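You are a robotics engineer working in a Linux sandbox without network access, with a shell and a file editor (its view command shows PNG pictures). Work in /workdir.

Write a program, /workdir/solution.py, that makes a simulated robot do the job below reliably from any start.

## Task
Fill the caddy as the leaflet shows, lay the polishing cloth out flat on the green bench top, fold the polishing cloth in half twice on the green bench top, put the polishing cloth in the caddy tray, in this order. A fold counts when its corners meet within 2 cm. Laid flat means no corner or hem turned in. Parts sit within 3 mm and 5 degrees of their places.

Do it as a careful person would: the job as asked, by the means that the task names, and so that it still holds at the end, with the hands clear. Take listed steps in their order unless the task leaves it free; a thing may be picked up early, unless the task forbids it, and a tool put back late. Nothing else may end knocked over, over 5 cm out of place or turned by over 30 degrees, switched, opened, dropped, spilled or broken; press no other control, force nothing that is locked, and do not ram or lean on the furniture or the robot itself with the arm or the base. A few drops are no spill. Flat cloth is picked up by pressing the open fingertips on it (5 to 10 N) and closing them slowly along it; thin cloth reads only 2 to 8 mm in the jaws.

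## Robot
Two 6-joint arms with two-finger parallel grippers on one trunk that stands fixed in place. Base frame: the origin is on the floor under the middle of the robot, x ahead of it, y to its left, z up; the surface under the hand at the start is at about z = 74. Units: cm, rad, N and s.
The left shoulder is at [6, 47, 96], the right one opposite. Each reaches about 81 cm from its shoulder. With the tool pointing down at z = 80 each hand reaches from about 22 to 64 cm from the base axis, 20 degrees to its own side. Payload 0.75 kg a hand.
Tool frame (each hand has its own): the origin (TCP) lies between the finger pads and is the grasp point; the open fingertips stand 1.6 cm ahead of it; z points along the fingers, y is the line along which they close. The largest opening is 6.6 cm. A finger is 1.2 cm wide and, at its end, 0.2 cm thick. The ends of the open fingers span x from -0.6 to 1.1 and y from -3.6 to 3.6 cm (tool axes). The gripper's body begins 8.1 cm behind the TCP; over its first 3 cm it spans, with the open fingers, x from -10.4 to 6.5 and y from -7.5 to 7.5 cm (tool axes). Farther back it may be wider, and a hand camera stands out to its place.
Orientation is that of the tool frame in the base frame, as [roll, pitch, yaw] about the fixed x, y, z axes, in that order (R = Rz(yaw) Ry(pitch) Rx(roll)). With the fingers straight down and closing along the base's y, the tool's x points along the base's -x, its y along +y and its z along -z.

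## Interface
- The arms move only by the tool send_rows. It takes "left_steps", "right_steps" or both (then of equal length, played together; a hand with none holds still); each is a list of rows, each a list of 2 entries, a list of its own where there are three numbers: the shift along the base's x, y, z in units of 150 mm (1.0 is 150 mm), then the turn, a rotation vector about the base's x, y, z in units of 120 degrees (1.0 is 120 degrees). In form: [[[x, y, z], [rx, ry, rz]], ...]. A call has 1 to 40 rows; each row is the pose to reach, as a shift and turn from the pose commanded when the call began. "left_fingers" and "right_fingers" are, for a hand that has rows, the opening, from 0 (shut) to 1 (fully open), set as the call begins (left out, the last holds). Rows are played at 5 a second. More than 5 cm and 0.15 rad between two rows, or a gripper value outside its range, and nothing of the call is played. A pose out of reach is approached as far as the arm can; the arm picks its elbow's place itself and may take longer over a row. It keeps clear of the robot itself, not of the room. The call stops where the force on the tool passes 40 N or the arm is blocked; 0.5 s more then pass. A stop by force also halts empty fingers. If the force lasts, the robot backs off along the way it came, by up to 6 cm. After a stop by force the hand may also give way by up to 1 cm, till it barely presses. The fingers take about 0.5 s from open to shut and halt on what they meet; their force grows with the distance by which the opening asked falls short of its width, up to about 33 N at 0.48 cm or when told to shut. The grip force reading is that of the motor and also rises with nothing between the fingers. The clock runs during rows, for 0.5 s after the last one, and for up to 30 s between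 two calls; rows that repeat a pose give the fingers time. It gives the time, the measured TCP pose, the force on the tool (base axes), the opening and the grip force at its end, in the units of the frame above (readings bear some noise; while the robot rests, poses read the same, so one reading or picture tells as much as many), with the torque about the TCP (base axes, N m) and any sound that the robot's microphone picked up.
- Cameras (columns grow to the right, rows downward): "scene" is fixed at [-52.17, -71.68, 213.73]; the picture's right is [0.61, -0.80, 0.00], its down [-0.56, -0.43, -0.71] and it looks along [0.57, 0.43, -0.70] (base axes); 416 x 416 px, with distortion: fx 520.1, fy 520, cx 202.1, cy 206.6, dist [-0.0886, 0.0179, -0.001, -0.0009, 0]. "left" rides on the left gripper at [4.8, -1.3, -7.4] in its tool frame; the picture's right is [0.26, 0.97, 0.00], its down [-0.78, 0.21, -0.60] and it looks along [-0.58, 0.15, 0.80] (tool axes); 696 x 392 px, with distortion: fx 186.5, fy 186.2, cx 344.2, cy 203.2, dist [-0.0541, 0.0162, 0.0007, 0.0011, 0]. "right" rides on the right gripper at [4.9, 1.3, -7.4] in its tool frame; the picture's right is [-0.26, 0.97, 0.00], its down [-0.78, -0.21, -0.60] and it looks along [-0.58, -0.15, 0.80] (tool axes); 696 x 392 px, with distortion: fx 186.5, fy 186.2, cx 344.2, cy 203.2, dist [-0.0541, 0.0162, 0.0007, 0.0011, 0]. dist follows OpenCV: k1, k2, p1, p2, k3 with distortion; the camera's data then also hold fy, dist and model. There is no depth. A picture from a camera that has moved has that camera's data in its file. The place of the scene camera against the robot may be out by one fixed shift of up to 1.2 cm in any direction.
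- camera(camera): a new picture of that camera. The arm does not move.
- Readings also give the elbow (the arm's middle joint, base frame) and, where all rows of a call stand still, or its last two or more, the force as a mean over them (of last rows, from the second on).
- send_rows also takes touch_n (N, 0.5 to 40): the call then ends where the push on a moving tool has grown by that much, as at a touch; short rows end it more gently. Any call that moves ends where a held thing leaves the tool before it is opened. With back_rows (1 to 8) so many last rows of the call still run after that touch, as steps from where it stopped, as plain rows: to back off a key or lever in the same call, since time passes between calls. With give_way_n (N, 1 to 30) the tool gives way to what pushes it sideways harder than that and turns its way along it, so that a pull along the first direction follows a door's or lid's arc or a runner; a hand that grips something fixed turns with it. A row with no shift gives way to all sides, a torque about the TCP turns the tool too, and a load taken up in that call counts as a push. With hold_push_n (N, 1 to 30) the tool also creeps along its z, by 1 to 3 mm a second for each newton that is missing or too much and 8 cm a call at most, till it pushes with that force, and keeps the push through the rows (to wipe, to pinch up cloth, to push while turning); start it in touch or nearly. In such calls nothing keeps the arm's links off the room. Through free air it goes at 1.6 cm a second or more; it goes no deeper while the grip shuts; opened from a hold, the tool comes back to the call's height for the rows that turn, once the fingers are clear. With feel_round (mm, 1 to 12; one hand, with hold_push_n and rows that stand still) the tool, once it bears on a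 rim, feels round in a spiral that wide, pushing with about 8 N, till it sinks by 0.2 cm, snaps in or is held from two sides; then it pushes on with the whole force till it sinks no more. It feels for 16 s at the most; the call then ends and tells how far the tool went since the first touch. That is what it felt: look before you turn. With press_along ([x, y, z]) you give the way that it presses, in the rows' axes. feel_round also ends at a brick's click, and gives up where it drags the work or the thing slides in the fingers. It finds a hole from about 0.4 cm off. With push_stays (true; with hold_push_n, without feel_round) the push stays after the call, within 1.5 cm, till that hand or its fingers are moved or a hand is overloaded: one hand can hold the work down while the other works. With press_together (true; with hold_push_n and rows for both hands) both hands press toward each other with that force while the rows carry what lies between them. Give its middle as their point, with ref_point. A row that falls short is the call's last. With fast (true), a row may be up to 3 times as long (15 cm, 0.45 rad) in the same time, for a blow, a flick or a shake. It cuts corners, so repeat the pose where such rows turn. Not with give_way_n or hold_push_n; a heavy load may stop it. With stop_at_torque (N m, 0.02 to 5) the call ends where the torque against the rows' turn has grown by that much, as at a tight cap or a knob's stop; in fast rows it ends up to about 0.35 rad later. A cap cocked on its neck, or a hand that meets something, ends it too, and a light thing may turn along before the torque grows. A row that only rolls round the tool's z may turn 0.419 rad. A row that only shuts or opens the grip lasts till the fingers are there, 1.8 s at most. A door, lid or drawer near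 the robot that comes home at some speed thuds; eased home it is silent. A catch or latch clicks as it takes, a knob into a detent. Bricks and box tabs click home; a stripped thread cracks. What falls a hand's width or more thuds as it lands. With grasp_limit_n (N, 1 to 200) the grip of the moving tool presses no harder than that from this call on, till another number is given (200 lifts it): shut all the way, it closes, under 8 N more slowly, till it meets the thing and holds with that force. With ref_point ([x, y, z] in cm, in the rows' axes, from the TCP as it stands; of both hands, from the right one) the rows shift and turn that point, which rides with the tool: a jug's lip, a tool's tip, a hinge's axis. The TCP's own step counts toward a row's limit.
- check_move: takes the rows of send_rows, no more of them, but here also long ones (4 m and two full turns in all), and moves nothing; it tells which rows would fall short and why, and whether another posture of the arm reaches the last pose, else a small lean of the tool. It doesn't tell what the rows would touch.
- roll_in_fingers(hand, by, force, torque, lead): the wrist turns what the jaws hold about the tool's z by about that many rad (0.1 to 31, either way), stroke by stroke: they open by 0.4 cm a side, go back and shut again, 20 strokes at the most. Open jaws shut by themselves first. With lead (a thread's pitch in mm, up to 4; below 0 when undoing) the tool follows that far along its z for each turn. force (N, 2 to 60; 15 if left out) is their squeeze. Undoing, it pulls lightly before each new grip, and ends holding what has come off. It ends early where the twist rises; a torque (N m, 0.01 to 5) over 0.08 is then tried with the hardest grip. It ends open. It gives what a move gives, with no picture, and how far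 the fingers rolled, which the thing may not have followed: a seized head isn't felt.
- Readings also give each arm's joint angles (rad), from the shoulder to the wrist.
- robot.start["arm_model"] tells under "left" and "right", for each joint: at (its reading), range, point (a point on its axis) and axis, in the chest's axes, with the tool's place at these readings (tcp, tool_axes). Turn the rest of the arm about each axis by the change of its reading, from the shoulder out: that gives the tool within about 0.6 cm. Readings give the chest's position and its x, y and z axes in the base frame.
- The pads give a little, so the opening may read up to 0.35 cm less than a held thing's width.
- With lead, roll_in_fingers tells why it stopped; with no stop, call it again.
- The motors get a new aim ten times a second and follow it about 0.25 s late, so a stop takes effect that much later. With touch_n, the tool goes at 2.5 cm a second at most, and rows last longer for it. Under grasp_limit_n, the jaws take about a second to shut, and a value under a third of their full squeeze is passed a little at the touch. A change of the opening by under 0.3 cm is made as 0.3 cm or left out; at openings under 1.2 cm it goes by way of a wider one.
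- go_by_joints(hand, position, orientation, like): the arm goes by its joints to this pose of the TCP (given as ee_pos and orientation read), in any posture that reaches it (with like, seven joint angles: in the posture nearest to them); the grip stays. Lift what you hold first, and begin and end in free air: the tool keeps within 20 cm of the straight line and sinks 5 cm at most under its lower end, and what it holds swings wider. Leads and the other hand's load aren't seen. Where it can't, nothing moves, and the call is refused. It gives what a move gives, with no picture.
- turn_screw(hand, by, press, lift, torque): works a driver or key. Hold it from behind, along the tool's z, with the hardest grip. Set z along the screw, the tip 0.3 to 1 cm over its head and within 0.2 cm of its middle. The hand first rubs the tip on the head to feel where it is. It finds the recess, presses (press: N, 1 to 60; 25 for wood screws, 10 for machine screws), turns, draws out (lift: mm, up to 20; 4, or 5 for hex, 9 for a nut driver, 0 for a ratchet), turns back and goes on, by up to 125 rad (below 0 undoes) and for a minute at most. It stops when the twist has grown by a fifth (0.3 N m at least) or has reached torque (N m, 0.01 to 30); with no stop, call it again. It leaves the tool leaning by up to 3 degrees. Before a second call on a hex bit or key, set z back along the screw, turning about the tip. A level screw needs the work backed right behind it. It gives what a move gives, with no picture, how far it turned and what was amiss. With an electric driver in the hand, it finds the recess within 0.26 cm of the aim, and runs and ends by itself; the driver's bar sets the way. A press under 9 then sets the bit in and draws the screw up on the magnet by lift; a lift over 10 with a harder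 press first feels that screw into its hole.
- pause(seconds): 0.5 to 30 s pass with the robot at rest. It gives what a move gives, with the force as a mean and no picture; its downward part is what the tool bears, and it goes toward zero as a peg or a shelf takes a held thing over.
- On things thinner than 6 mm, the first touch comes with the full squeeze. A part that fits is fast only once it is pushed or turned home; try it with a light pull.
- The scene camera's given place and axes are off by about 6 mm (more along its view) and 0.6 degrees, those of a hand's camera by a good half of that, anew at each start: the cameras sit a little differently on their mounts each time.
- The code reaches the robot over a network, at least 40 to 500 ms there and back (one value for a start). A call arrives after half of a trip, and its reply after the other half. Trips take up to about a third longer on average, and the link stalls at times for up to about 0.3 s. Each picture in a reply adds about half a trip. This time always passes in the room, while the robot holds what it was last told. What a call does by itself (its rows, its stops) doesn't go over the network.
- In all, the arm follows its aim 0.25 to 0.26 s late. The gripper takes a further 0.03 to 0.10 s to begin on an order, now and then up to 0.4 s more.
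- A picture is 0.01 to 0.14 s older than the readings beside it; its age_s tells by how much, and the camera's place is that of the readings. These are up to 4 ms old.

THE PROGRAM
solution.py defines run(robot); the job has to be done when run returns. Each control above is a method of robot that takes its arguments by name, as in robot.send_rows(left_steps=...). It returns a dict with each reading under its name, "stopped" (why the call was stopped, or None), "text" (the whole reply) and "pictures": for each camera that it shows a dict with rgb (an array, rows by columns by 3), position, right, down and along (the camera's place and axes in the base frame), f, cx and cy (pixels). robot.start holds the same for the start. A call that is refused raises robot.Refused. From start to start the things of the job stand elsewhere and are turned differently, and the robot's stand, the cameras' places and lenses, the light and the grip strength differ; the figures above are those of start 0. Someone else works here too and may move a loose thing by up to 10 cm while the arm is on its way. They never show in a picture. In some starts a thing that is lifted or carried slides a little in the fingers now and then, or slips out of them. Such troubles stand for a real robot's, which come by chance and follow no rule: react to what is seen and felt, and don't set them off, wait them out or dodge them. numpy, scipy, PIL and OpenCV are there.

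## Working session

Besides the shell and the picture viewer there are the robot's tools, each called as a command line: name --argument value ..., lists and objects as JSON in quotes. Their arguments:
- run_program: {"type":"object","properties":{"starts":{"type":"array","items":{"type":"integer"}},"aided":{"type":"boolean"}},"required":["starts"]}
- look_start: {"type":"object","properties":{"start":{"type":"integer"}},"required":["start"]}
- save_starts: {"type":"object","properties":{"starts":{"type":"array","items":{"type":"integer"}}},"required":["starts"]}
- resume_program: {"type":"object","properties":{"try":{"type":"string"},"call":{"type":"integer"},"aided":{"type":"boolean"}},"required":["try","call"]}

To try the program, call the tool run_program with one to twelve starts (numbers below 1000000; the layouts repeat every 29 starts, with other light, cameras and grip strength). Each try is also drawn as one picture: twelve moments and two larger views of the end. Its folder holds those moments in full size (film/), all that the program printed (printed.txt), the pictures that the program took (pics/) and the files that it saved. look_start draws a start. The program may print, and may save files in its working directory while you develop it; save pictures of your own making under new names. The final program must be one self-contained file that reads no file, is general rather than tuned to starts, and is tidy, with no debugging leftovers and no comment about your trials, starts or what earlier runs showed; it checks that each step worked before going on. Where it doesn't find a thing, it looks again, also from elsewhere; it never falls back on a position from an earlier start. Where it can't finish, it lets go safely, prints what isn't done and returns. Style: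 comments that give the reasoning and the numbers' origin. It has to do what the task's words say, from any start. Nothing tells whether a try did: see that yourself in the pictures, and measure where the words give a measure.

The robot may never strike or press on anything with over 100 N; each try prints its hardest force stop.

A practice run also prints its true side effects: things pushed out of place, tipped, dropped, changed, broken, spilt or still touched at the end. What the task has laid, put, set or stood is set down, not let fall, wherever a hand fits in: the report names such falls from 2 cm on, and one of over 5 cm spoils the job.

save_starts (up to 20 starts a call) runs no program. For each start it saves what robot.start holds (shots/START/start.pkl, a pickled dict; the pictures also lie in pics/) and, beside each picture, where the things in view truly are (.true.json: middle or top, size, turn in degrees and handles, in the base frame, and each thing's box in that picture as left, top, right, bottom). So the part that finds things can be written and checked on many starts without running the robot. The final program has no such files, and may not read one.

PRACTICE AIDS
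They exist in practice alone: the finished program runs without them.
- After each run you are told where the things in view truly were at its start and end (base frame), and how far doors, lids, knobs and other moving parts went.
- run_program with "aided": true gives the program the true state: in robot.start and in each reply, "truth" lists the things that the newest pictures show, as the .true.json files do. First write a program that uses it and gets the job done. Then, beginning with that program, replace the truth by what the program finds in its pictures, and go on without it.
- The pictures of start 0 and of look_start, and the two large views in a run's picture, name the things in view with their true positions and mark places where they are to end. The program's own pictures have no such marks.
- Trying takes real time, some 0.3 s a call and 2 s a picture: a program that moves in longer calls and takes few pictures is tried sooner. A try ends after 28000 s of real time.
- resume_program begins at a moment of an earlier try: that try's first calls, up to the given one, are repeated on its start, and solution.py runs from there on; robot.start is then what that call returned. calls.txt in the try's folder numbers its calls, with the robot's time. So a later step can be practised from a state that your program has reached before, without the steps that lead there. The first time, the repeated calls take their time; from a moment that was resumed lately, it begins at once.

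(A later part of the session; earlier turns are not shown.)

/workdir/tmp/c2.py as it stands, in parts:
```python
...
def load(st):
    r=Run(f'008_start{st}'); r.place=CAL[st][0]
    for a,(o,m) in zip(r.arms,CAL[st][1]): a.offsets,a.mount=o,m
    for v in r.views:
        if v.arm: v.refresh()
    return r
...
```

```bash
cd /workdir && cat runs/018_start431/log.txt | cut -c1-260
```

```text
TRIAL open edge 4.5 6 0 T[[44.7,-29.0,0.1],[46.4,2.4,0.1],[43.2,3.9,0.8],[44.8,-27.0,0.4]] open 0.53 top 75.5
  pressed [[[0.08, -0.14, 0.25], 11.9]]
  shut [[[0.09, -0.01, 0.25], 0.28, 3.9]]
  up [0.25] 307.2
    T[[45.1,-28.3,0.1],[46.5,2.1,0.1],[45.5,1.2,1.0],[45.7,-25.3,0.5]] open 0.5 top 76.6
  pressed [[[-0.12, -0.34, 0.25], 9.1]]
TRIAL open edge 6.0 6 0 T[[44.9,-28.7,0.1],[46.5,2.1,0.1],[45.5,1.2,1.1],[44.5,-27.1,0.3]] open 0.5 top 75.4
  pressed [[[-0.16, 0.08, 0.24], 11.9]]
  shut [[[-0.16, 0.16, 0.24], 0.35, 5.3]]
  up [0.32] 329.4
    T[[45.5,-27.9,0.1],[46.5,2.1,0.1],[48.6,-3.0,0.7],[45.6,-25.5,0.3]] open 0.49 top 77.2
  pressed [[[-0.2, -0.24, 0.24], 10.5]]
TRIAL open edge 4.5 10 0 T[[45.3,-28.3,0.1],[46.5,2.2,0.2],[48.5,-2.7,0.8],[44.0,-28.0,0.5]] open 0.5 top 75.9
  pressed [[[0.36, 0.66, 0.3], 14.6]]
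  shut [[[0.72, 0.41, 0.26], 0.69, 2.6]]
  up [0.23] 357.2
    T[[46.0,-27.4,0.1],[46.4,2.3,0.3],[48.9,-2.9,0.7],[45.0,-26.8,0.3]] open 0.5 top 76.1
  pressed [[[-0.11, 0.14, 0.25], 14.2]]
TRIAL open edge 4.5 2.5 0 T[[45.9,-27.7,0.1],[46.4,2.4,0.2],[48.8,-2.9,0.8],[44.8,-27.1,0.3]] open 0.5 top 75.9
  pressed [[[0.04, 0.06, 0.26], 6.7]]
  shut [[[0.13, 0.27, 0.28], 0.23, 16.3]]
  up [0.23] 375.2
    T[[45.9,-27.7,0.1],[46.4,2.4,0.3],[49.0,-3.0,0.7],[45.3,-26.0,0.3]] open 0.5 top 76.7
  pressed [[[-0.22, -0.21, 0.26], 6.0]]
LOOK strip 73 390.7 2 0.47 [15.54, 31.35, 15.13, 29.43] 2.03 T[[45.9,-27.7,0.1],[46.4,2.4,0.2],[48.9,-3.1,0.8],[45.2,-26.0,0.3]] open 0.5 top 76.3
  pressed [[[0.18, 0.1, 0.25], 12.5]]
  shut [[[0.51, 0.02, 0.21], 0.48, 2.6]]
  up [0.3] 412.9
hang T[[45.0,-14.4,2.6],[43.1,-11.3,0.3],[45.2,-13.4,3.0],[40.6,-12.9,3.4]] open 0.1 top 92.4
hang T[[51.7,0.4,2.6],[47.9,-0.8,0.3],[50.1,0.9,3.1],[49.8,-3.9,2.9]] open 0.1 top 91.8
LOOK fold2 95 434.7 1 0.26 [17.12, 15.13, 15.97, 15.63] 2.35 T[[43.1,0.9,0.1],[44.2,-2.9,0.1],[42.6,1.1,0.1],[43.2,-1.4,0.7]] open 0.27 top 77.0
TRIAL spine top 5.5 6 0 T[[43.1,0.9,0.1],[44.2,-2.9,0.1],[42.6,1.1,0.1],[43.2,-1.4,0.7]] open 0.27 top 77.0
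  pressed [[[0.1, 0.09, 0.37], 8.8]]
  shut [[[0.06, 0.33, 0.4], 0.37, 10.0]]
  up [0.37] 453.9
    T[[42.8,0.8,0.4],[44.2,-2.9,0.1],[42.7,1.1,0.1],[42.4,-2.1,0.8]] open 0.25 top 79.0
  pressed [[[-0.08, -0.21, 0.39], 9.5]]
TRIAL spine wall 5.0 6 0.07 T[[43.5,1.4,0.4],[45.0,-2.2,0.1],[43.1,1.7,0.1],[43.2,-1.4,0.7]] open 0.27 top 77.0
  pressed [[[-0.09, -0.1, 0.26], 9.0]]
  shut [[[-0.16, -0.12, 0.36], 0.97, 24.1]]
  up [0.6] 470.3
    T[[43.1,1.3,0.3],[44.6,-2.4,0.1],[42.7,1.6,0.1],[42.5,-1.2,0.7]] open 0.26 top 78.1
  pressed [[[-0.07, 0.06, 0.64], 8.1]]
LOOK again 125 486.1 2 0.26 [17.12, 15.02, 16.16, 15.99] 2.44 T[[43.2,1.3,0.3],[44.6,-2.4,0.1],[42.7,1.6,0.1],[42.8,-1.2,0.7]] open 0.27 top 77.1
  hover left 128 [-0.4, 0.0] 0.8799999952316284 yaw [-84.0, 12.0, -0.0] c3 [-13.8, -7.6]
  pressed [[[0.32, -0.62, 0.57], 0.6]]
  shut [[[0.35, -1.04, 0.28], 0.6, 3.9]]
  up [0.3] 515.3
  over tray T[[45.8,25.3,6.0],[47.2,21.7,4.7],[43.4,22.9,4.1],[47.2,23.9,8.1]] open 0.1 top 96.0
  placed T[[47.3,26.4,0.7],[48.5,23.1,0.7],[44.6,24.3,0.7],[47.4,26.8,2.5]] open 0.21 top 78.7
END 147 534.9 T[[47.4,26.4,0.7],[48.5,23.1,0.7],[44.6,24.3,0.7],[47.5,27.0,2.3]] open 0.23 top 78.5
```

```bash
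cd /workdir && for s in 432 433 435 437; do echo "== $s"; grep -E "HANG|grip|TROUBLE|LOOK|folds|APEX|stopped" runs/017_start$s/log.txt | cut -c1-230; done
```

```text
== 432
LOOK heap 21 57.1 1 0.21 [14.3, 5.66, 20.81, 20.84] 3.93 T[[41.1,-27.2,0.1],[34.8,-33.4,1.1],[52.0,-35.8,0.1],[49.1,-24.9,0.1]] open 0.21 top 83.2
HANG left 36 91.7 33.6 [37.8, 6.0, 96.4] T[[41.4,-4.5,33.0],[36.9,-2.5,53.5],[40.4,2.0,33.5],[40.1,6.0,20.6]] open 0.13 top 131.7
  grip left 41 -12.0 [38.17, 5.27, 97.39] [-0.03, -0.22, -0.61] 0.19 c3 in tool [2.7, 0.0, 1.8]
HANG right 52 128.8 35.2 [42.6, -3.2, 94.8] T[[35.8,-1.0,33.9],[42.4,-2.4,19.6],[42.0,-4.5,30.0],[36.8,0.5,54.6]] open 0.14 top 132.8
  grip right 57 102.0 [41.86, -2.71, 96.32] [0.07, 0.15, -0.08] 0.15 c1 in tool [2.7, -0.2, 0.4]
HANG left 68 169.1 33.6 [40.2, 6.4, 96.4] T[[37.3,-2.8,34.7],[36.1,-0.9,56.1],[33.3,6.5,31.6],[42.1,6.0,20.6]] open 0.15 top 134.1
  grip left 73 -12.0 [40.38, 5.37, 97.4] [0.12, -0.24, -0.6] 0.19 c3 in tool [2.6, 0.4, 1.9]
HANG right 84 207.6 34.4 [39.8, -7.2, 95.6] T[[37.9,-0.1,34.0],[40.9,-5.7,20.0],[39.9,-3.6,29.7],[37.2,0.4,54.7]] open 0.16 top 133.1
  grip right 89 12.0 [40.02, -5.8, 96.68] [0.01, 0.19, -0.52] 0.19 c1 in tool [2.5, 0.5, 1.6]
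HANG left 100 245.1 36.0 [37.0, 8.0, 94.0] T[[40.5,-2.3,32.7],[36.5,-0.0,54.5],[34.2,3.6,29.1],[38.8,9.2,18.3]] open 0.16 top 132.3
  grip left 105 -12.0 [37.88, 7.61, 95.06] [0.15, -0.1, -0.54] 0.19 c3 in tool [2.6, 0.4, 1.3]
HANG right 116 283.4 36.0 [38.2, -8.0, 94.0] T[[37.1,0.8,33.5],[38.5,-8.1,19.8],[37.3,1.8,29.9],[36.9,1.1,55.9]] open 0.15 top 133.6
  grip right 121 12.0 [37.97, -7.42, 94.88] [-0.16, 0.03, -0.72] 0.15 c1 in tool [1.3, 0.1, 0.6]
HANG left 132 320.7 35.6 [38.2, 8.4, 94.4] T[[39.3,-3.6,31.6],[36.6,-0.3,56.7],[36.6,3.8,29.5],[41.4,7.6,17.6]] open 0.17 top 132.8
  grip left 137 -12.0 [38.46, 7.05, 95.46] [-0.05, -0.18, -0.54] 0.19 c3 in tool [3.7, 0.2, 3.0]
TROUBLE two neighbouring corners were not found
LOOK spread 151 369.8 1 0.17 [16.28, 8.23, 18.61, 11.21] 2.53 T[[36.3,-4.6,0.4],[36.9,-16.8,0.1],[29.4,-10.5,0.1],[35.4,-6.7,0.6]] open 0.17 top 81.5
== 433
LOOK heap 23 58.4 2 0.22 [19.12, 15.97, 10.78, 15.09] 3.13 T[[45.1,-36.5,0.8],[42.2,-43.5,1.4],[62.9,-42.2,0.1],[56.7,-31.0,0.1]] open 0.23 top 81.4
HANG left 37 90.2 27.6 [35.4, 3.2, 102.4] T[[35.6,3.1,28.1],[40.8,-3.7,38.7],[38.6,4.5,52.7],[39.6,6.0,37.5]] open 0.11 top 134.2
  grip left 42 -12.0 [35.96, 2.65, 103.53] [0.16, -0.17, -0.47] 0.16 c0 in tool [1.5, 0.0, -0.6]
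HANG right 53 128.3 39.6 [42.6, -4.8, 90.4] T[[35.6,1.1,57.1],[38.1,6.9,30.7],[41.4,-4.8,16.4],[36.7,5.4,28.2]] open 0.12 top 131.3
  folds [[5.99, 1.77, [38.8, -5.37, 106.0]], [7.95, 0.2, [33.4, -1.65, 106.0]]]
  grip right 58 102.0 [38.94, -5.14, 105.62] [0.14, 0.23, -0.38] 0.2 c3 in tool [4.4, 2.1, 12.1]
APEX 68 T[[44.7,-4.5,12.1],[42.3,-30.0,0.5],[49.3,-34.2,0.2],[36.2,-28.2,0.1]] open 0.42 top 86.7
LOOK spread 93 223.0 3 0.92 [28.72, 28.49, 30.82, 31.89] 1.58 T[[28.3,-0.3,0.5],[57.0,-2.8,0.1],[56.8,-33.9,1.4],[26.7,-30.5,0.2]] open 0.92 top 76.0
LOOK fold1 116 280.4 3 0.5 [32.65, 15.28, 30.84, 15.43] 1.6 T[[25.6,-4.1,0.1],[27.0,-2.0,0.1],[58.2,-2.6,1.3],[57.0,-2.5,0.1]] open 0.52 top 76.4
== 435
LOOK heap 21 60.8 1 0.24 [13.13, 21.34, 20.07, 11.32] 5.64 T[[38.9,-32.0,0.1],[36.4,-40.6,1.9],[52.6,-36.6,0.1],[47.0,-25.3,0.1]] open 0.24 top 80.8
HANG left 35 95.3 28.8 [35.4, 4.0, 101.2] T[[35.5,3.6,27.2],[33.4,0.4,38.8],[38.4,4.7,53.1],[35.0,4.9,35.5]] open 0.1 top 134.3
  grip left 40 -102.0 [36.3, 4.02, 102.31] [0.12, -0.1, -0.49] 0.19 c0 in tool [0.9, 0.2, 0.6]
HANG right 51 137.2 37.6 [37.4, 2.4, 92.4] T[[37.0,0.8,57.1],[35.5,-0.4,32.2],[37.4,3.0,17.9],[38.7,4.2,31.7]] open 0.1 top 133.5
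  grip right 56 102.0 [38.5, 1.85, 93.81] [0.16, 0.04, -0.19] 0.21 c2 in tool [1.6, -0.0, 1.8]
HANG left 67 178.6 36.0 [38.6, 4.0, 94.0] T[[38.7,3.2,20.0],[34.3,-2.5,34.4],[37.2,-0.0,55.7],[32.5,-2.9,36.4]] open 0.1 top 134.3
  grip left 72 -12.0 [38.72, 3.74, 95.1] [0.01, -0.06, -0.5] 0.15 c0 in tool [1.0, -0.1, 0.4]
HANG right 83 217.5 36.4 [44.6, -2.8, 93.6] T[[36.8,1.2,57.1],[36.5,-5.6,32.7],[45.8,-1.5,18.9],[44.7,-2.5,32.7]] open 0.1 top 133.8
  grip right 88 12.0 [43.51, -3.01, 94.61] [0.05, 0.09, -0.59] 0.21 c2 in tool [1.2, 0.3, 3.0]
HANG left 99 256.3 34.4 [39.8, -1.6, 95.6] T[[40.0,-2.7,20.9],[31.9,0.6,37.6],[37.0,1.0,55.3],[36.9,-4.8,37.0]] open 0.1 top 134.5
  grip left 104 -12.0 [40.35, -1.55, 96.88] [-0.06, -0.19, -0.32] 0.17 c0 in tool [1.8, -0.2, 0.2]
HANG right 115 295.3 36.8 [41.4, -0.4, 93.2] T[[36.6,1.1,56.6],[34.6,4.4,32.3],[40.6,0.1,18.7],[44.1,0.4,32.1]] open 0.1 top 133.3
  grip right 120 12.0 [42.04, -1.51, 94.4] [0.06, 0.11, -0.4] 0.19 c2 in tool [1.7, -0.3, -0.6]
HANG left 131 334.0 36.0 [38.6, 5.6, 94.0] T[[38.7,5.7,19.7],[43.2,-1.5,33.6],[36.0,-2.0,56.6],[44.7,-4.6,33.7]] open 0.09 top 133.6
  grip left 136 -102.0 [38.16, 5.13, 95.11] [0.05, -0.06, -0.49] 0.19 c0 in tool [1.5, 0.0, -0.1]
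TROUBLE two neighbouring corners were not found
LOOK spread 150 387.0 1 0.21 [18.12, 7.67, 19.34, 16.17] 2.39 T[[35.2,-18.3,3.4],[43.3,-6.1,0.1],[36.2,-8.4,0.1],[44.9,-13.7,0.1]] open 0.21 top 78.6
== 437
LOOK heap 21 57.6 1 0.22 [5.09, 16.72, 19.01, 22.76] 3.41 T[[42.0,-28.2,0.1],[37.3,-35.7,1.7],[54.3,-36.7,0.1],[53.2,-22.2,0.1]] open 0.23 top 80.7
HANG left 35 89.4 36.8 [35.4, 6.8, 93.2] T[[43.1,4.7,28.9],[35.8,6.4,18.8],[43.7,-3.2,33.9],[33.3,1.7,57.3]] open 0.14 top 132.9
  grip left 40 -12.0 [35.83, 6.61, 94.23] [0.03, -0.25, -0.57] 0.16 c1 in tool [1.3, -0.2, -0.6]
HANG right 51 127.3 40.0 [30.6, -2.4, 90.0] T[[35.8,5.9,29.6],[36.2,2.1,57.9],[39.2,-1.7,29.8],[30.7,-2.3,15.5]] open 0.16 top 132.3
  folds [[6.99, 1.77, [37.83, -5.31, 105.6]], [10.08, 0.2, [30.9, -1.0, 105.6]]]
  grip right 56 102.0 [38.03, -5.15, 105.12] [0.21, 0.16, -0.48] 0.19 c2 in tool [1.9, -0.9, 4.4]
  carry stopped out of reach [[[32.79, -1.21, 123.5], [1.08, 0.3, 0.77, -0.05, 1.28, -1.16], [-3.8, 5.1, -4.3]], [[36.14, -12.11, 107.07], [0.86, -0.19, 2.17, -0.22, -0.02, -0.1], [1.7, 1.6, -5.0]]]
  carry stopped out of reach [[[32.66, -1.28, 123.32], [1.08, 0.3, 0.77, -0.04, 1.29, -1.13], [-3.8, 5.8, -5.1]], [[36.11, -12.16, 107.07], [0.86, -0.19, 2.17, -0.23, -0.02, -0.1], [2.2, 0.5, -3.2]]]
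APEX 68 T[[47.6,-26.2,0.1],[45.1,-0.8,13.1],[31.8,-18.7,0.1],[51.1,-30.3,0.1]] open 0.54 top 87.6
LOOK spread 105 241.8 3 0.98 [30.71, 30.15, 31.84, 31.71] 1.35 T[[53.0,2.5,0.1],[25.4,2.4,0.1],[27.4,-28.8,0.1],[57.3,-27.4,1.0]] open 0.98 top 75.8
LOOK fold1 132 305.3 3 0.49 [31.76, 14.96, 31.78, 15.19] 0.66 T[[28.4,2.2,0.1],[28.2,1.7,0.1],[59.6,1.3,0.1],[59.2,0.9,1.2]] open 0.52 top 75.4
LOOK fold2 155 361.6 1 0.3 [15.27, 14.63, 21.79, 22.38] 5.64 T[[45.5,0.2,0.1],[43.2,-10.9,0.1],[51.6,-10.4,0.1],[45.2,-1.5,1.5]] open 0.31 top 77.8
```

```bash
cd /workdir && for s in 434 436 438 439 440 441 442 443; do echo "== $s"; grep -E "HANG|grip|TROUBLE|LOOK|folds|APEX|stopped|tip " runs/017_start$s/log.txt | sed -e 's/ \[[-0-9., ]*\] \[[-0-9., ]*\] 0\./ .. 0./' | cut -c1-200; done
```

```text
== 434
LOOK heap 23 56.7 2 0.27 [15.32, 20.75, 20.57, 11.29] 5.26 T[[46.2,-30.8,0.1],[45.2,-39.3,0.6],[63.3,-33.5,0.1],[53.5,-20.4,0.1]] open 0.28 top 79.0
HANG left 37 87.6 28.8 [38.6, 0.8, 101.2] T[[39.1,-1.3,27.2],[39.3,-6.0,40.0],[40.4,3.1,51.3],[36.6,6.2,33.6]] open 0.13 top 133.9
  grip left 42 -12.0 .. 0.17 c0 in tool [1.4, 0.0, 1.5]
HANG right 53 124.5 38.4 [29.0, -0.4, 91.6] T[[37.8,0.3,56.3],[30.4,1.4,28.7],[30.5,2.5,14.7],[38.6,2.3,26.4]] open 0.11 top 130.7
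  grip right 58 12.0 .. 0.17 c2 in tool [4.4, 0.8, 0.8]
HANG left 69 162.1 35.6 [41.0, 6.4, 94.4] T[[41.1,6.4,19.8],[38.4,-3.5,30.4],[39.5,-2.9,56.3],[37.0,-1.1,34.4]] open 0.12 top 132.4
  grip left 74 -12.0 .. 0.17 c0 in tool [1.2, 0.0, 1.9]
HANG right 85 200.4 39.6 [39.8, 0.0, 90.4] T[[37.7,-0.0,56.0],[33.1,3.0,29.9],[40.5,0.7,15.8],[34.6,4.6,26.8]] open 0.1 top 131.3
  folds [[6.57, 1.77, [35.96, -6.48, 106.0]], [5.48, 0.2, [31.28, -3.64, 106.0]]]
  grip right 90 12.0 .. 0.36 c1 in tool [2.2, 2.4, 5.2]
  carry stopped out of reach [[[32.74, -1.19, 123.48], [1.1, 0.29, 0.78, -0.05, 1.22, -1.19], [1.0, -3.5, 3.9]], [[31.29, -10.4, 107.41], [0.96, -0.24, 2.22, -0.17, -0.03, -0.15], [1.6, 0.6, -4.3]]]
APEX 101 T[[45.4,-0.4,9.9],[52.7,-24.6,0.8],[47.9,-39.6,0.1],[53.3,-27.4,0.4]] open 0.32 top 86.3
   tip [47.28, -39.21] 5.51 0.04 40.08 c2 [-0.6, 0.4]
HANG right 109 263.4 39.6 [39.0, 2.4, 90.4] T[[38.6,-1.2,56.4],[32.2,1.5,31.7],[38.9,2.3,15.8],[36.4,1.9,27.1]] open 0.08 top 131.6
  folds [[5.5, 1.77, [35.95, -7.29, 106.0]], [5.89, 0.2, [31.89, -5.46, 106.0]]]
  grip right 114 102.0 .. 0.28 c1 in tool [0.9, 1.1, 10.9]
APEX 124 T[[45.4,-0.6,10.0],[46.9,-25.6,0.4],[52.3,-39.0,0.1],[45.0,-27.8,0.1]] open 0.34 top 86.6
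   tip [44.51, -27.74] 2.02 0.19 28.92 c3 [-0.5, 0.1]
   tip [51.84, -38.81] 4.83 0.15 39.96 c2 [-0.4, 0.2]
LOOK spread 148 349.1 2 0.53 [45.82, 26.42, 8.93, 25.43] 2.96 T[[28.0,3.6,0.3],[29.6,-24.9,0.4],[58.5,-29.1,0.1],[27.2,-28.0,0.1]] open 0.55 top 76.1
== 436
LOOK heap 21 61.3 1 0.24 [11.81, 17.17, 21.43, 13.81] 3.64 T[[45.9,-22.9,0.1],[44.0,-32.0,0.6],[60.2,-24.2,0.1],[50.3,-14.9,0.4]] open 0.24 top 79.9
HANG left 35 98.1 26.4 [37.0, 5.2, 103.6] T[[37.6,3.4,28.3],[41.8,-2.4,43.4],[39.3,4.7,48.1],[39.8,5.8,31.6]] open 0.14 top 134.2
  grip left 40 -12.0 .. 0.18 c0 in tool [2.1, -0.3, -0.9]
HANG right 51 141.2 38.8 [40.2, 1.2, 91.2] T[[34.8,1.3,58.2],[35.5,-0.7,30.3],[40.5,2.0,16.4],[36.0,-2.1,30.4]] open 0.09 top 132.2
  folds [[8.4, 1.77, [38.33, -1.73, 106.8]], [8.67, 0.2, [34.05, 1.28, 106.8]]]
  grip right 56 102.0 .. 0.4 c3 in tool [2.0, -0.4, 0.3]
APEX 66 T[[44.7,0.3,13.5],[56.6,-23.2,0.5],[53.6,-32.5,0.3],[58.3,-21.5,2.0]] open 0.25 top 87.8
   tip [50.85, -32.16] 3.48 0.14 33.64 c2 [-2.7, 0.3]
LOOK spread 87 239.5 1 0.31 [4.98, 31.02, 18.5, 26.19] 3.98 T[[28.1,5.4,1.1],[45.4,-19.1,2.0],[32.8,-25.5,0.1],[44.3,-17.6,0.5]] open 0.33 top 77.7
== 438
LOOK heap 21 52.4 1 0.25 [15.47, 17.65, 17.86, 12.77] 3.16 T[[42.9,-30.9,0.1],[42.8,-40.6,0.8],[59.7,-34.6,0.1],[49.6,-22.3,0.1]] open 0.25 top 79.7
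HANG left 38 85.7 32.8 [40.2, 6.8, 97.2] T[[38.8,1.5,33.2],[39.0,-0.1,54.1],[38.9,1.2,32.5],[42.8,7.1,21.5]] open 0.15 top 132.4
  grip left 43 -12.0 .. 0.17 c3 in tool [2.8, 0.1, 1.8]
HANG right 54 120.3 35.6 [42.6, -4.8, 94.4] T[[36.5,-3.5,33.8],[42.4,-3.5,19.3],[34.9,-2.7,29.7],[36.7,0.3,54.7]] open 0.14 top 132.8
  grip right 59 12.0 .. 0.17 c1 in tool [1.5, 0.3, 2.3]
HANG left 70 154.9 37.2 [38.2, 6.8, 92.8] T[[37.3,3.0,33.4],[37.6,0.6,56.1],[37.1,0.1,29.6],[38.7,7.0,18.2]] open 0.16 top 133.4
  grip left 75 -12.0 .. 0.17 c3 in tool [1.4, 0.0, 0.5]
HANG right 86 189.1 37.2 [40.2, -6.8, 92.8] T[[38.6,2.0,30.9],[41.4,-7.2,18.8],[35.6,-3.2,29.8],[36.5,0.4,56.6]] open 0.16 top 132.8
  grip right 91 12.0 .. 0.17 c1 in tool [0.5, 0.2, 1.8]
HANG left 102 223.6 35.6 [35.4, 8.4, 94.4] T[[38.5,3.3,32.9],[37.9,1.0,56.5],[35.5,-1.6,30.1],[36.8,9.2,18.8]] open 0.17 top 132.8
  grip left 107 -12.0 .. 0.17 c3 in tool [1.9, -0.0, 2.0]
HANG right 118 258.0 35.6 [37.4, -7.2, 94.4] T[[37.6,-3.2,33.2],[38.6,-7.9,20.2],[38.2,-1.1,29.4],[37.1,-0.6,55.8]] open 0.17 top 133.1
  grip right 123 12.0 .. 0.17 c1 in tool [0.9, 0.2, 0.1]
HANG left 134 291.9 34.4 [39.0, 8.0, 95.6] T[[38.8,-3.2,33.3],[37.2,-0.7,56.6],[33.0,2.7,30.1],[41.4,6.8,19.3]] open 0.16 top 133.0
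  grip left 139 -12.0 .. 0.17 c3 in tool [2.9, -0.2, 2.5]
TROUBLE two neighbouring corners were not found
LOOK spread 155 341.0 2 0.22 [17.0, 13.57, 11.86, 20.33] 4.93 T[[37.6,-6.9,2.2],[36.7,-16.1,0.1],[35.8,-7.7,0.1],[35.6,-7.4,1.0]] open 0.23 top 80.5
== 439
LOOK heap 21 59.5 1 0.21 [17.11, 4.7, 17.41, 22.76] 2.63 T[[35.7,-20.9,0.1],[33.5,-29.6,1.4],[43.4,-25.3,5.2],[47.2,-17.8,0.1]] open 0.21 top 80.3
HANG left 36 95.5 29.6 [39.8, 4.8, 100.4] T[[41.8,-2.7,30.4],[40.5,0.5,24.0],[37.3,-6.2,41.9],[40.5,3.6,52.4]] open 0.11 top 132.8
  grip left 41 -102.0 .. 0.17 c1 in tool [3.2, 0.6, 4.1]
  carry stopped out of reach [[[39.96, 3.4, 102.98], [0.91, 0.15, 1.87, 0.26, -0.01, -0.28], [-1.7, 1.5, -3.5]], [[37.99, -6.42, 128.82], [0.89, 0.2, 0.75, 0.02, 1.31, -0.02], [6.7, 9.0, 8.4]]]
HANG right 53 141.0 35.6 [38.2, -5.6, 94.4] T[[36.1,1.7,33.0],[35.4,-0.4,53.0],[39.3,-0.6,27.8],[40.0,-6.1,19.3]] open 0.16 top 130.8
  grip right 58 12.0 .. 0.17 c3 in tool [2.1, 0.1, 1.5]
HANG left 69 182.4 36.8 [43.0, 2.8, 93.2] T[[31.6,1.4,29.4],[44.5,2.8,18.9],[37.5,-3.7,33.5],[36.1,0.8,56.3]] open 0.13 top 131.8
  grip left 74 -102.0 .. 0.17 c1 in tool [1.5, 0.1, 0.4]
HANG right 86 228.0 40.8 [35.0, 5.2, 89.2] T[[43.6,2.7,27.1],[36.2,-0.2,56.0],[38.0,-4.0,29.4],[34.5,6.3,14.9]] open 0.15 top 130.6
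  folds [[7.47, 1.77, [37.55, -4.05, 104.8]], [6.55, 0.2, [32.16, -0.36, 104.8]]]
  grip right 91 12.0 .. 0.21 c2 in tool [1.7, -4.2, 5.9]
  carry stopped out of reach [[[34.51, -0.57, 123.08], [1.01, 0.3, 0.78, 0.07, 1.24, 0.96], [1.7, -1.5, 4.3]], [[31.86, -8.3, 106.38], [0.97, -0.17, 2.16, -0.22, -0.02, -0.06], [1.9, 0.4, -4.7]]]
  carry stopped out of reach [[[34.21, -0.94, 122.62], [1.03, 0.32, 0.75, 0.04, 1.26, 0.86], [-5.3, 8.9, -8.1]], [[31.89, -8.49, 106.54], [0.97, -0.18, 2.16, -0.23, -0.01, -0.05], [2.3, 1.4, -5.2]]]
APEX 103 T[[47.5,-23.9,0.1],[45.3,-0.6,11.1],[35.6,-15.0,0.1],[51.1,-32.5,1.0]] open 0.41 top 86.3
   tip [35.57, -15.32] 2.52 0.33 20.25 c2 [-0.1, -0.3]
   tip [50.75, -33.23] 3.86 0.27 34.37 c3 [-0.4, -0.8]
HANG right 111 295.5 40.4 [34.6, 2.8, 89.6] T[[43.5,2.8,28.0],[36.5,-0.7,56.8],[39.0,-5.0,29.9],[34.7,3.7,15.3]] open 0.15 top 131.3
  folds [[8.2, 1.77, [39.06, -4.58, 105.2]], [6.61, 0.2, [32.51, -1.75, 105.2]]]
  grip right 116 12.0 .. 0.21 c2 in tool [2.0, -4.2, 7.4]
  carry stopped out of reach [[[35.09, -0.63, 124.22], [1.0, 0.29, 0.78, 0.07, 1.2, 0.96], [-5.3, 7.9, -7.9]], [[32.25, -9.56, 106.61], [0.95, -0.2, 2.19, -0.32, -0.02, 0.03], [1.9, 0.4, -4.5]]]
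  carry stopped out of reach [[[34.33, -1.31, 123.33], [1.03, 0.31, 0.78, 0.05, 1.21, 0.86], [-2.4, 2.3, -2.5]], [[32.24, -9.58, 106.7], [0.95, -0.2, 2.19, -0.32, -0.02, 0.03], [1.4, 0.9, -3.8]]]
  carry stopped out of reach [[[34.24, -1.42, 122.8], [1.04, 0.31, 0.78, 0.04, 1.21, 0.82], [0.8, 0.4, 1.3]], [[32.26, -9.71, 106.69], [0.95, -0.2, 2.19, -0.34, -0.01, 0.04], [1.6, -0.2, -4.5]]]
TROUBLE the hands were stopped: out of reach
  carry stopped stopped in row 26 (right hand): the force on the tool passed its limit at 40 N (the readings are from after the stop); the commanded pose is now the measured one [[[36.5, -6.16, 84.94]
LOOK spread 131 348.6 1 0.26 [9.78, 19.63, 17.17, 21.27] 3.15 T[[38.3,-12.9,0.1],[35.7,-9.4,2.3],[35.6,-17.0,1.3],[34.4,-1.3,0.1]] open 0.27 top 78.5
== 440
LOOK heap 21 54.6 1 0.22 [14.97, 6.1, 20.31, 20.72] 4.29 T[[39.4,-26.2,0.1],[37.1,-35.2,1.9],[54.6,-29.7,0.1],[46.8,-20.3,0.3]] open 0.23 top 81.3
HANG left 35 86.9 29.6 [43.0, 0.8, 100.4] T[[43.8,0.4,26.1],[39.3,-0.7,37.2],[36.9,7.0,60.3],[39.7,10.5,35.2]] open 0.1 top 134.7
  grip left 40 -12.0 .. 0.16 c0 in tool [1.3, -0.1, 2.0]
HANG right 51 124.4 41.2 [37.0, -7.6, 88.8] T[[37.7,-0.3,55.7],[41.7,-1.8,28.1],[36.8,-7.6,13.3],[41.4,-2.1,26.0]] open 0.09 top 130.3
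  folds [[5.61, 1.77, [36.29, -4.76, 104.4]], [5.34, 0.2, [32.05, -3.11, 104.4]]]
  grip right 56 12.0 .. 0.21 c1 in tool [2.0, -0.9, 11.8]
  carry stopped out of reach [[[32.6, -1.36, 123.16], [1.06, 0.28, 0.81, 0.03, 1.27, -1.08], [1.8, -0.5, 3.7]], [[31.98, -10.43, 106.0], [0.95, -0.23, 2.24, -0.24, -0.03, -0.08], [1.2, 0.5, -4.8]]]
APEX 67 T[[45.7,-1.2,9.9],[45.5,-26.6,0.5],[52.5,-31.0,0.1],[46.8,-28.1,0.1]] open 0.28 top 85.4
   tip [56.53, -35.6] 5.5 0.24 37.91 c2 [4.0, -4.6]
HANG right 75 183.9 41.2 [41.4, -2.0, 88.8] T[[38.2,-1.5,56.0],[34.6,2.7,28.2],[42.6,-2.3,13.6],[35.3,3.3,26.3]] open 0.09 top 130.5
  folds [[6.06, 1.77, [37.49, -6.36, 104.4]], [6.2, 0.2, [33.44, -3.78, 104.4]]]
  grip right 85 102.0 .. 0.36 c1 in tool [2.4, 2.9, 8.6]
APEX 95 T[[45.6,-1.1,10.2],[51.0,-26.4,1.9],[54.1,-36.2,0.1],[50.6,-27.6,1.3]] open 0.27 top 85.4
   tip [53.91, -38.35] 6.53 0.1 40.01 c2 [-0.2, -2.2]
HANG right 103 254.1 42.4 [39.4, 3.2, 87.6] T[[38.2,-1.3,55.6],[31.8,0.0,27.7],[39.6,3.0,13.4],[32.5,0.5,25.9]] open 0.08 top 130.2
  folds [[4.91, 1.77, [38.8, -7.8, 103.2]], [4.71, 0.2, [32.2, -0.7, 103.2]]]
  grip right 108 12.0 .. 0.23 c1 in tool [0.9, -0.0, -0.4]
APEX 118 T[[45.7,-1.1,9.9],[60.6,-24.1,0.1],[32.1,-37.6,0.2],[59.6,-26.2,0.8]] open 0.48 top 85.2
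   tip [31.71, -37.25] 5.87 0.1 40.37 c2 [-0.4, 0.3]
HANG right 126 312.1 42.0 [39.4, 3.2, 88.0] T[[38.0,-1.4,55.9],[31.5,0.7,28.2],[39.2,3.1,13.6],[33.1,1.0,26.2]] open 0.08 top 130.4
  folds [[5.7, 1.77, [38.63, -7.31, 103.6]], [5.52, 0.2, [33.25, 0.07, 103.6]]]
  grip right 131 12.0 .. 0.13 c1 in tool [1.0, 0.1, 0.8]
  carry stopped out of reach [[[33.13, -1.81, 123.52], [1.05, 0.31, 0.77, 0.03, 1.27, -1.08], [0.9, 0.3, 2.3]], [[32.89, -8.27, 105.67], [0.96, -0.15, 2.16, -0.21, -0.02, -0.13], [0.7, 0.5, -5.0]]]
  carry stopped out of reach [[[33.15, -2.05, 123.38], [1.05, 0.31, 0.76, 0.04, 1.27, -1.09], [-4.9, 9.2, -7.2]], [[32.87, -8.41, 105.65], [0.96, -0.15, 2.16, -0.21, -0.01, -0.12], [0.9, -0.2, -5.1]]]
  carry stopped out of reach [[[33.17, -2.1, 122.95], [1.05, 0.32, 0.76, 0.05, 1.28, -1.05], [-4.2, 7.8, -7.1]], [[32.89, -8.39, 105.72], [0.96, -0.15, 2.16, -0.22, -0.01, -0.12], [0.1, -0.3, -5.0]]]
TROUBLE the hands were stopped: out of reach
  carry stopped stopped in row 24 (right hand): the force on the tool passed its limit at 40 N (the readings are from after the stop); the commanded pose is now the measured one [[[34.97, -5.73, 87.49
  carry stopped out of reach [[[39.09, -8.71, 76.97], [1.0, 1.2, 0.53, 0.12, 1.18, -0.03], [-1.9, 4.7, 14.0]]]
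LOOK spread 147 360.5 1 0.18 [9.9, 12.8, 12.49, 19.22] 1.11 T[[38.1,-7.8,1.6],[43.8,-18.1,1.1],[29.9,-8.3,0.1],[40.6,-10.9,0.1]] open 0.19 top 78.3
== 441
LOOK heap 21 54.2 1 0.21 [16.96, 20.47, 18.57, 5.33] 3.39 T[[37.7,-29.4,0.1],[37.7,-39.5,0.3],[54.3,-35.9,0.1],[45.3,-22.1,0.5]] open 0.23 top 80.3
HANG left 35 85.1 35.2 [38.6, 8.0, 94.8] T[[32.3,-7.9,36.9],[36.5,-2.4,55.1],[37.2,3.0,32.0],[39.4,8.3,20.1]] open 0.14 top 131.9
  grip left 40 -12.0 .. 0.15 c3 in tool [1.4, 0.0, 0.5]
HANG right 51 120.7 38.0 [40.6, -5.6, 92.0] T[[37.7,3.4,31.2],[40.9,-5.2,17.3],[35.3,-2.8,29.9],[36.6,0.8,58.0]] open 0.16 top 133.4
  grip right 56 12.0 .. 0.15 c1 in tool [1.3, 0.1, 0.8]
HANG left 67 155.5 35.2 [37.4, 8.4, 94.8] T[[39.5,-3.7,31.7],[36.7,-0.6,56.4],[36.3,2.6,29.7],[41.1,7.5,17.6]] open 0.17 top 132.7
  grip left 72 -12.0 .. 0.19 c3 in tool [3.9, 0.6, 4.0]
HANG right 83 190.8 33.6 [38.2, -7.2, 96.4] T[[38.6,1.7,37.4],[38.8,-7.3,22.0],[34.0,-1.0,29.9],[39.3,0.6,53.8]] open 0.14 top 133.8
  grip right 88 12.0 .. 0.15 c1 in tool [1.3, 0.1, 0.4]
HANG left 99 226.8 38.4 [40.2, 7.2, 91.6] T[[39.1,-4.2,31.5],[36.4,-0.9,57.6],[36.1,2.4,29.7],[40.4,7.1,17.5]] open 0.16 top 133.2
  grip left 104 -12.0 .. 0.09 c3 in tool [0.9, -0.0, 0.1]
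HANG right 115 261.8 36.8 [39.8, -7.2, 93.2] T[[37.9,2.5,31.4],[40.2,-5.8,18.7],[37.3,-2.7,30.1],[36.4,0.8,56.9]] open 0.16 top 133.1
  grip right 120 12.0 .. 0.15 c1 in tool [1.5, 0.1, 1.4]
HANG left 131 296.9 36.4 [37.8, 8.8, 93.6] T[[39.0,3.7,30.9],[37.4,-0.1,56.1],[39.1,2.0,28.8],[40.5,8.0,16.9]] open 0.16 top 132.1
  grip left 136 -12.0 .. 0.19 c3 in tool [3.3, 0.6, 2.4]
TROUBLE two neighbouring corners were not found
LOOK spread 150 343.4 1 0.18 [17.73, 9.64, 15.71, 13.0] 3.43 T[[33.7,-4.6,0.1],[36.8,-17.5,0.4],[34.0,-5.9,0.1],[35.8,-7.3,2.6]] open 0.18 top 80.4
== 442
LOOK heap 21 54.4 1 0.26 [23.78, 18.68, 17.33, 14.6] 10.07 T[[37.6,-26.5,0.1],[37.9,-36.4,1.2],[55.0,-28.0,0.1],[43.9,-20.7,0.1]] open 0.26 top 80.6
HANG left 35 84.8 30.0 [41.4, -0.4, 100.0] T[[41.8,-0.4,25.8],[38.9,-2.5,37.3],[39.3,1.4,53.5],[38.5,7.1,34.7]] open 0.11 top 134.0
  grip left 40 -12.0 .. 0.18 c0 in tool [1.2, 0.1, 1.9]
HANG right 52 122.9 39.2 [37.8, -4.4, 90.8] T[[36.9,-0.2,56.5],[39.7,-5.1,30.4],[39.1,-4.9,15.6],[34.3,0.4,27.0]] open 0.1 top 131.2
  folds [[5.9, 1.77, [39.07, -4.5, 106.4]], [9.64, 0.2, [35.35, -0.16, 106.4]]]
  grip right 57 102.0 .. 0.27 c1 in tool [1.2, -0.7, -1.2]
APEX 67 T[[45.5,-0.4,10.5],[58.9,-22.5,2.3],[47.0,-31.5,1.4],[37.7,-26.9,0.2]] open 0.41 top 86.4
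   tip [37.29, -27.4] 1.2 0.05 29.88 c3 [-0.4, -0.5]
   tip [56.45, -33.66] 4.39 0.93 36.44 c2 [9.5, -2.2]
LOOK spread 90 209.6 2 0.86 [27.73, 29.86, 33.55, 26.96] 2.21 T[[27.5,3.6,0.1],[51.4,2.0,0.1],[60.2,-26.8,0.1],[28.7,-27.5,0.1]] open 0.85 top 76.7
== 443
LOOK heap 23 56.7 2 0.22 [17.81, 12.29, 17.74, 15.13] 4.39 T[[47.6,-29.9,0.1],[43.8,-36.4,1.1],[62.3,-37.6,0.1],[54.0,-25.3,0.1]] open 0.22 top 80.7
HANG left 37 87.4 27.6 [41.4, -0.4, 102.4] T[[41.8,-1.0,28.1],[41.0,-3.3,38.9],[40.6,5.3,53.5],[40.1,2.2,34.3]] open 0.12 top 134.3
  grip left 42 -12.0 .. 0.18 c0 in tool [1.5, -0.0, 1.1]
HANG right 53 125.3 40.4 [41.8, -7.2, 89.6] T[[37.5,0.7,56.5],[39.6,-3.5,28.6],[42.7,-7.3,15.0],[39.7,2.8,27.9]] open 0.12 top 131.1
  folds [[5.69, 1.77, [38.56, -6.04, 105.2]], [8.93, 0.2, [32.58, -2.84, 105.2]]]
  grip right 58 102.0 .. 0.23 c1 in tool [2.7, -0.5, 4.1]
APEX 68 T[[45.2,-0.5,10.8],[39.7,-24.8,0.5],[47.3,-27.8,0.4],[37.6,-25.6,0.1]] open 0.41 top 86.1
   tip [37.27, -25.92] 0.86 0.13 28.32 c3 [-0.3, -0.3]
   tip [56.02, -33.38] 4.26 0.77 35.87 c2 [8.7, -5.6]
LOOK spread 91 215.1 2 0.5 [46.93, 25.09, 10.31, 24.75] 2.88 T[[27.5,2.9,1.3],[29.7,-25.9,0.3],[57.5,-29.9,0.1],[28.0,-27.2,0.1]] open 0.52 top 76.4
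```

```bash
cd /workdir && cat tmp/pics.py tmp/tops.py; python3 tmp/tops.py 0.9 017_start433 017_start434 017_start436 017_start437 017_start442 017_start443 018_start431; ls runs/017_start432/pics | head -50 | tr '\n' ' '
```

```text
import sys; sys.path.insert(0,'/workdir/tmp')
from dev import *
# pics.py cols scale crop run:n,n,n ...
ims=[]; sc=float(sys.argv[2]); x0,y0,x1,y1=map(int,sys.argv[3].split(','))
for a in sys.argv[4:]:
    d,ns=a.split(':'); d='/workdir/runs/'+d; L=pickle.load(open(d+'/log.pkl','rb'))
    F={c:[f for f in sorted(glob.glob(d+f'/pics/*_{c}.png')) if not os.path.basename(f).startswith('000_')] for c in('left','right','scene')}
    M={e['n']:F[e['args']['camera']].pop(0) for e in L if e['call']=='camera' and F[e['args']['camera']]}
    for n in ns.split(','):
        im=np.array(Image.open(M[int(n)]).convert('RGB')); im=im if 'scene' in M[int(n)] else im[y0:y1,x0:x1]
        im=cv2.resize(im,None,fx=sc,fy=sc,interpolation=cv2.INTER_CUBIC); cv2.putText(im,d[-3:]+' '+n,(3,14),0,.5,(255,255,255)); ims.append(im)
show(ims,int(sys.argv[1]))
import sys,glob,cv2,numpy as np
from PIL import Image
sc=float(sys.argv[1]); rows=[]
for d in sys.argv[2:]:
    a=None
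    if ':' in d: d,a=d.split(':')
    F=sorted(glob.glob(f'/workdir/runs/{d}/top_*.png')); F=eval(f'F[{a.replace("_",":")}]') if a else F
    rows.append([cv2.resize(cv2.imread(f),None,fx=sc,fy=sc,interpolation=cv2.INTER_AREA) for f in F])
n=rows[0][0].shape[0]; W=min(max(map(len,rows)),1900//n); rows=[r[i:i+W] for r in rows for i in range(0,len(r),W)]
G=np.zeros((len(rows)*n,W*n,3),np.uint8)
for i,r in enumerate(rows):
    for j,im in enumerate(r): G[i*n:i*n+n,j*n:j*n+n]=im
cv2.imwrite('/workdir/tmp/v.png',G)
000_left.json 000_left.png 000_right.json 000_right.png 000_scene.json 000_scene.png 004_left.json 004_left.png 006_left.json 006_left.png 009_left.json 009_left.png 012_left.json 012_left.png 015_left.json 015_left.png 019_right.json 019_right.png 021_right.json 021_right.png 024_right.json 024_right.png 028_right.json 028_right.png 030_right.json 030_right.png 043_left.json 043_left.png 045_left.json 045_left.png 048_left.json 048_left.png 064_right.json 064_right.png 067_right.json 067_right.png 069_right.json 069_right.png 085_left.json 085_left.png 087_left.json 087_left.png 089_left.json 089_left.png 104_right.json 104_right.png 107_right.json 107_right.png 109_right.json 109_right.png 
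```

View /workdir/tmp/v.png

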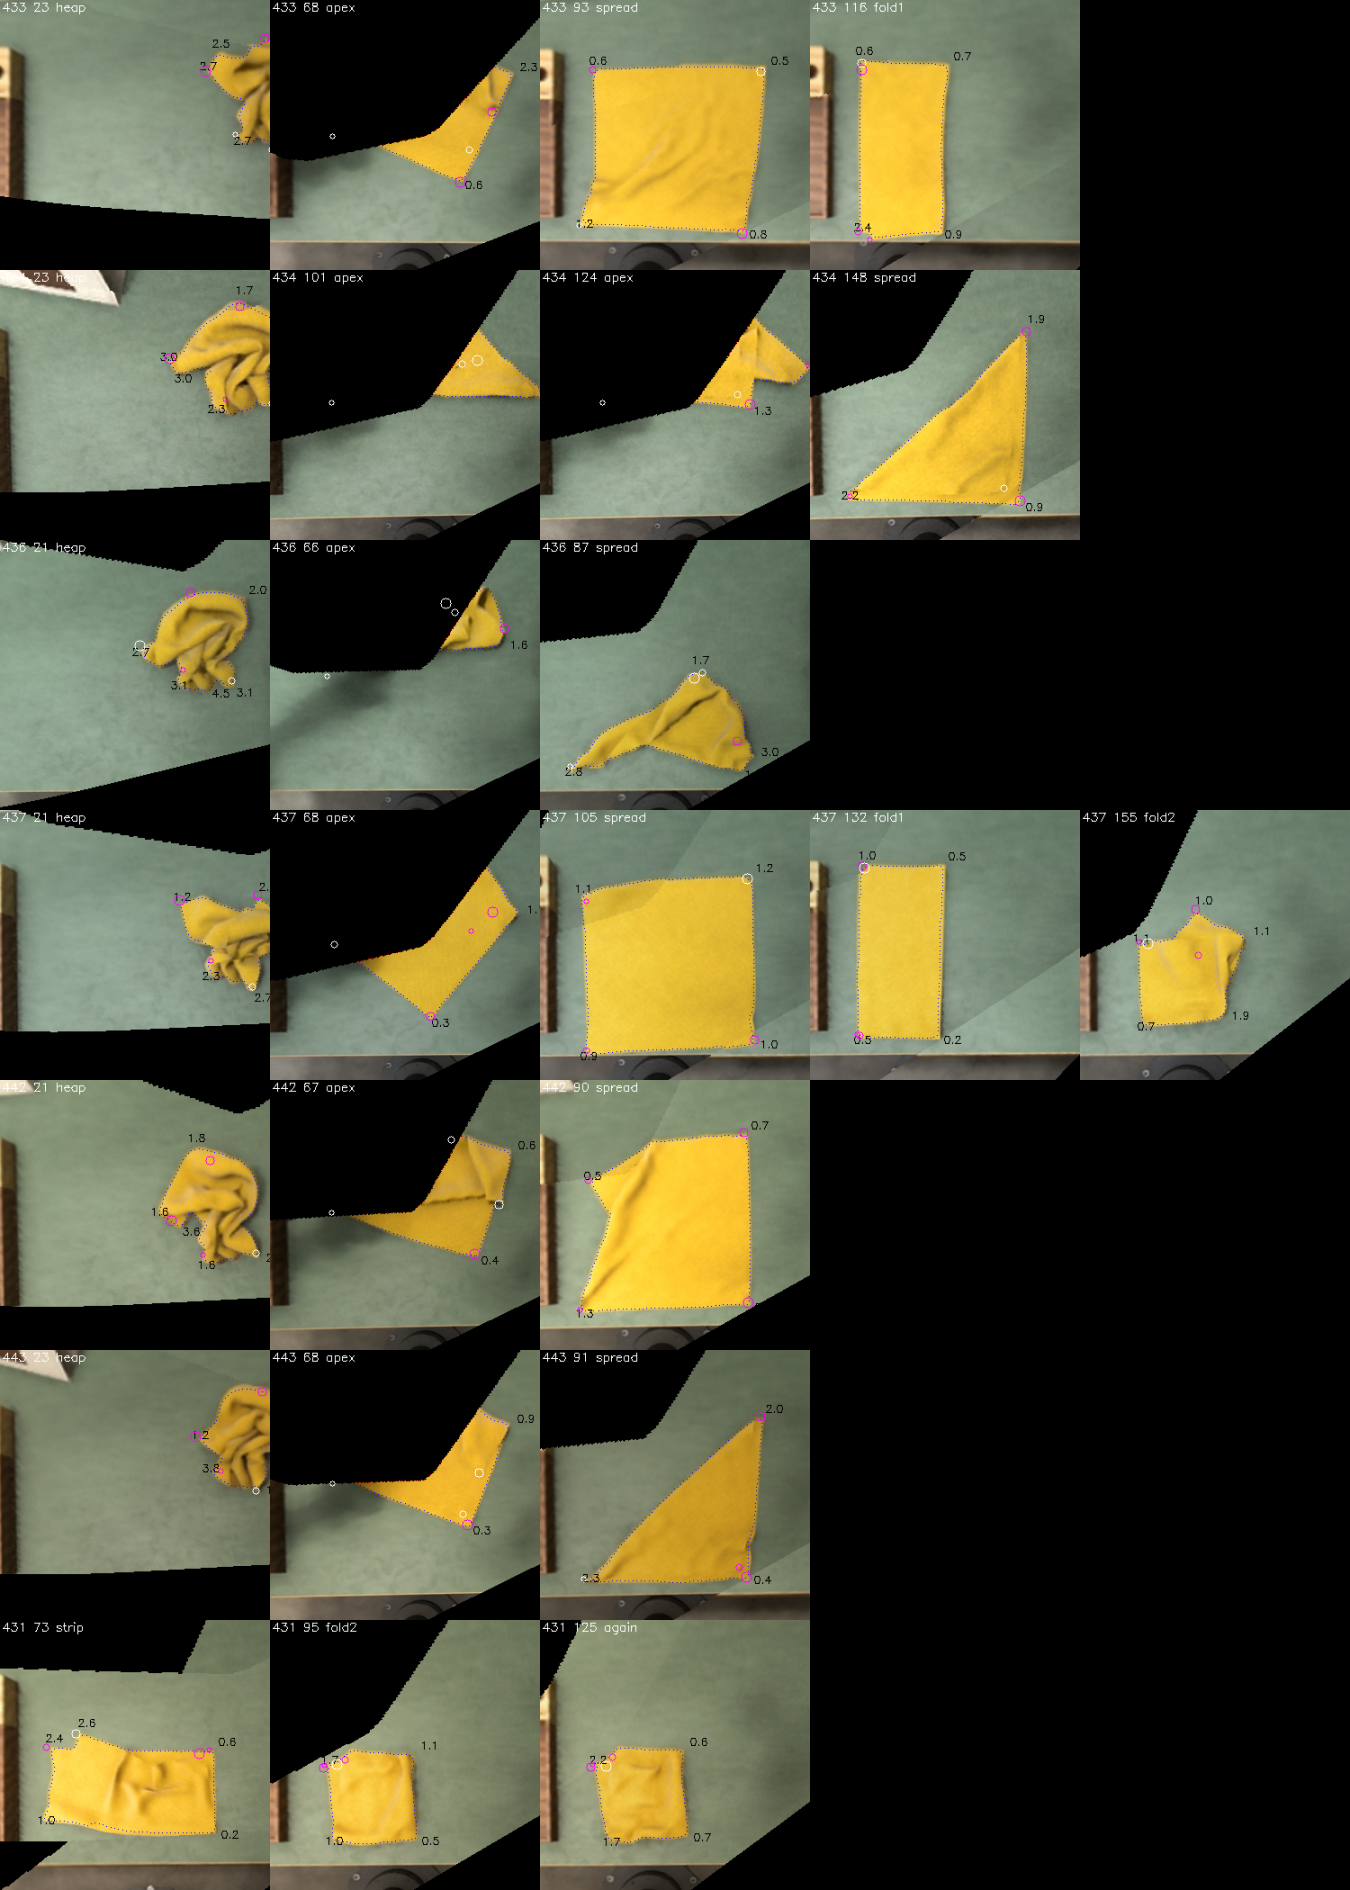

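```bash
cd /workdir && python3 - <<'E'
import pickle
for s in (432,435,437,440):
    L=pickle.load(open(f'runs/017_start{s}/log.pkl','rb')); print(s,[(e['n'],e['args']['camera'][0]) for e in L if e['call']=='camera'])
E
python3 tmp/pics.py 6 0.8 170,0,530,330 017_start432:32,34,36,48,50,52 017_start435:47,49,51,63,65,67 017_start437:31,33,35,47,49,51 017_start440:47,49,51,99,101,103
```

```text
432 [(3, 'l'), (5, 'l'), (7, 'l'), (9, 'l'), (11, 'l'), (14, 'r'), (16, 'r'), (18, 'r'), (21, 'r'), (23, 'r'), (32, 'l'), (34, 'l'), (36, 'l'), (48, 'r'), (50, 'r'), (52, 'r'), (64, 'l'), (66, 'l'), (68, 'l'), (80, 'r'), (82, 'r'), (84, 'r'), (96, 'l'), (98, 'l'), (100, 'l'), (112, 'r'), (114, 'r'), (116, 'r'), (128, 'l'), (130, 'l'), (132, 'l'), (151, 'r')]
435 [(3, 'l'), (5, 'l'), (7, 'l'), (9, 'l'), (11, 'l'), (14, 'r'), (16, 'r'), (18, 'r'), (21, 'r'), (23, 'r'), (31, 'l'), (33, 'l'), (35, 'l'), (47, 'r'), (49, 'r'), (51, 'r'), (63, 'l'), (65, 'l'), (67, 'l'), (79, 'r'), (81, 'r'), (83, 'r'), (95, 'l'), (97, 'l'), (99, 'l'), (111, 'r'), (113, 'r'), (115, 'r'), (127, 'l'), (129, 'l'), (131, 'l'), (150, 'r')]
437 [(3, 'l'), (5, 'l'), (7, 'l'), (9, 'l'), (11, 'l'), (14, 'r'), (16, 'r'), (18, 'r'), (21, 'r'), (23, 'r'), (31, 'l'), (33, 'l'), (35, 'l'), (47, 'r'), (49, 'r'), (51, 'r'), (61, 's'), (68, 'r'), (70, 'r'), (80, 'r'), (88, 's'), (89, 'l'), (91, 'l'), (101, 'r'), (103, 'r'), (105, 'r'), (107, 'r'), (109, 'l'), (128, 'r'), (130, 'r'), (132, 'r'), (134, 'r'), (137, 'l'), (148, 's'), (155, 'r'), (158, 'l'), (167, 's'), (172, 'l')]
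440 [(3, 'l'), (5, 'l'), (7, 'l'), (9, 'l'), (11, 'l'), (14, 'r'), (16, 'r'), (18, 'r'), (21, 'r'), (23, 'r'), (31, 'l'), (33, 'l'), (35, 'l'), (47, 'r'), (49, 'r'), (51, 'r'), (60, 's'), (67, 'r'), (71, 'r'), (73, 'r'), (75, 'r'), (88, 's'), (95, 'r'), (99, 'r'), (101, 'r'), (103, 'r'), (111, 's'), (118, 'r'), (122, 'r'), (124, 'r'), (126, 'r'), (147, 'r')]
```

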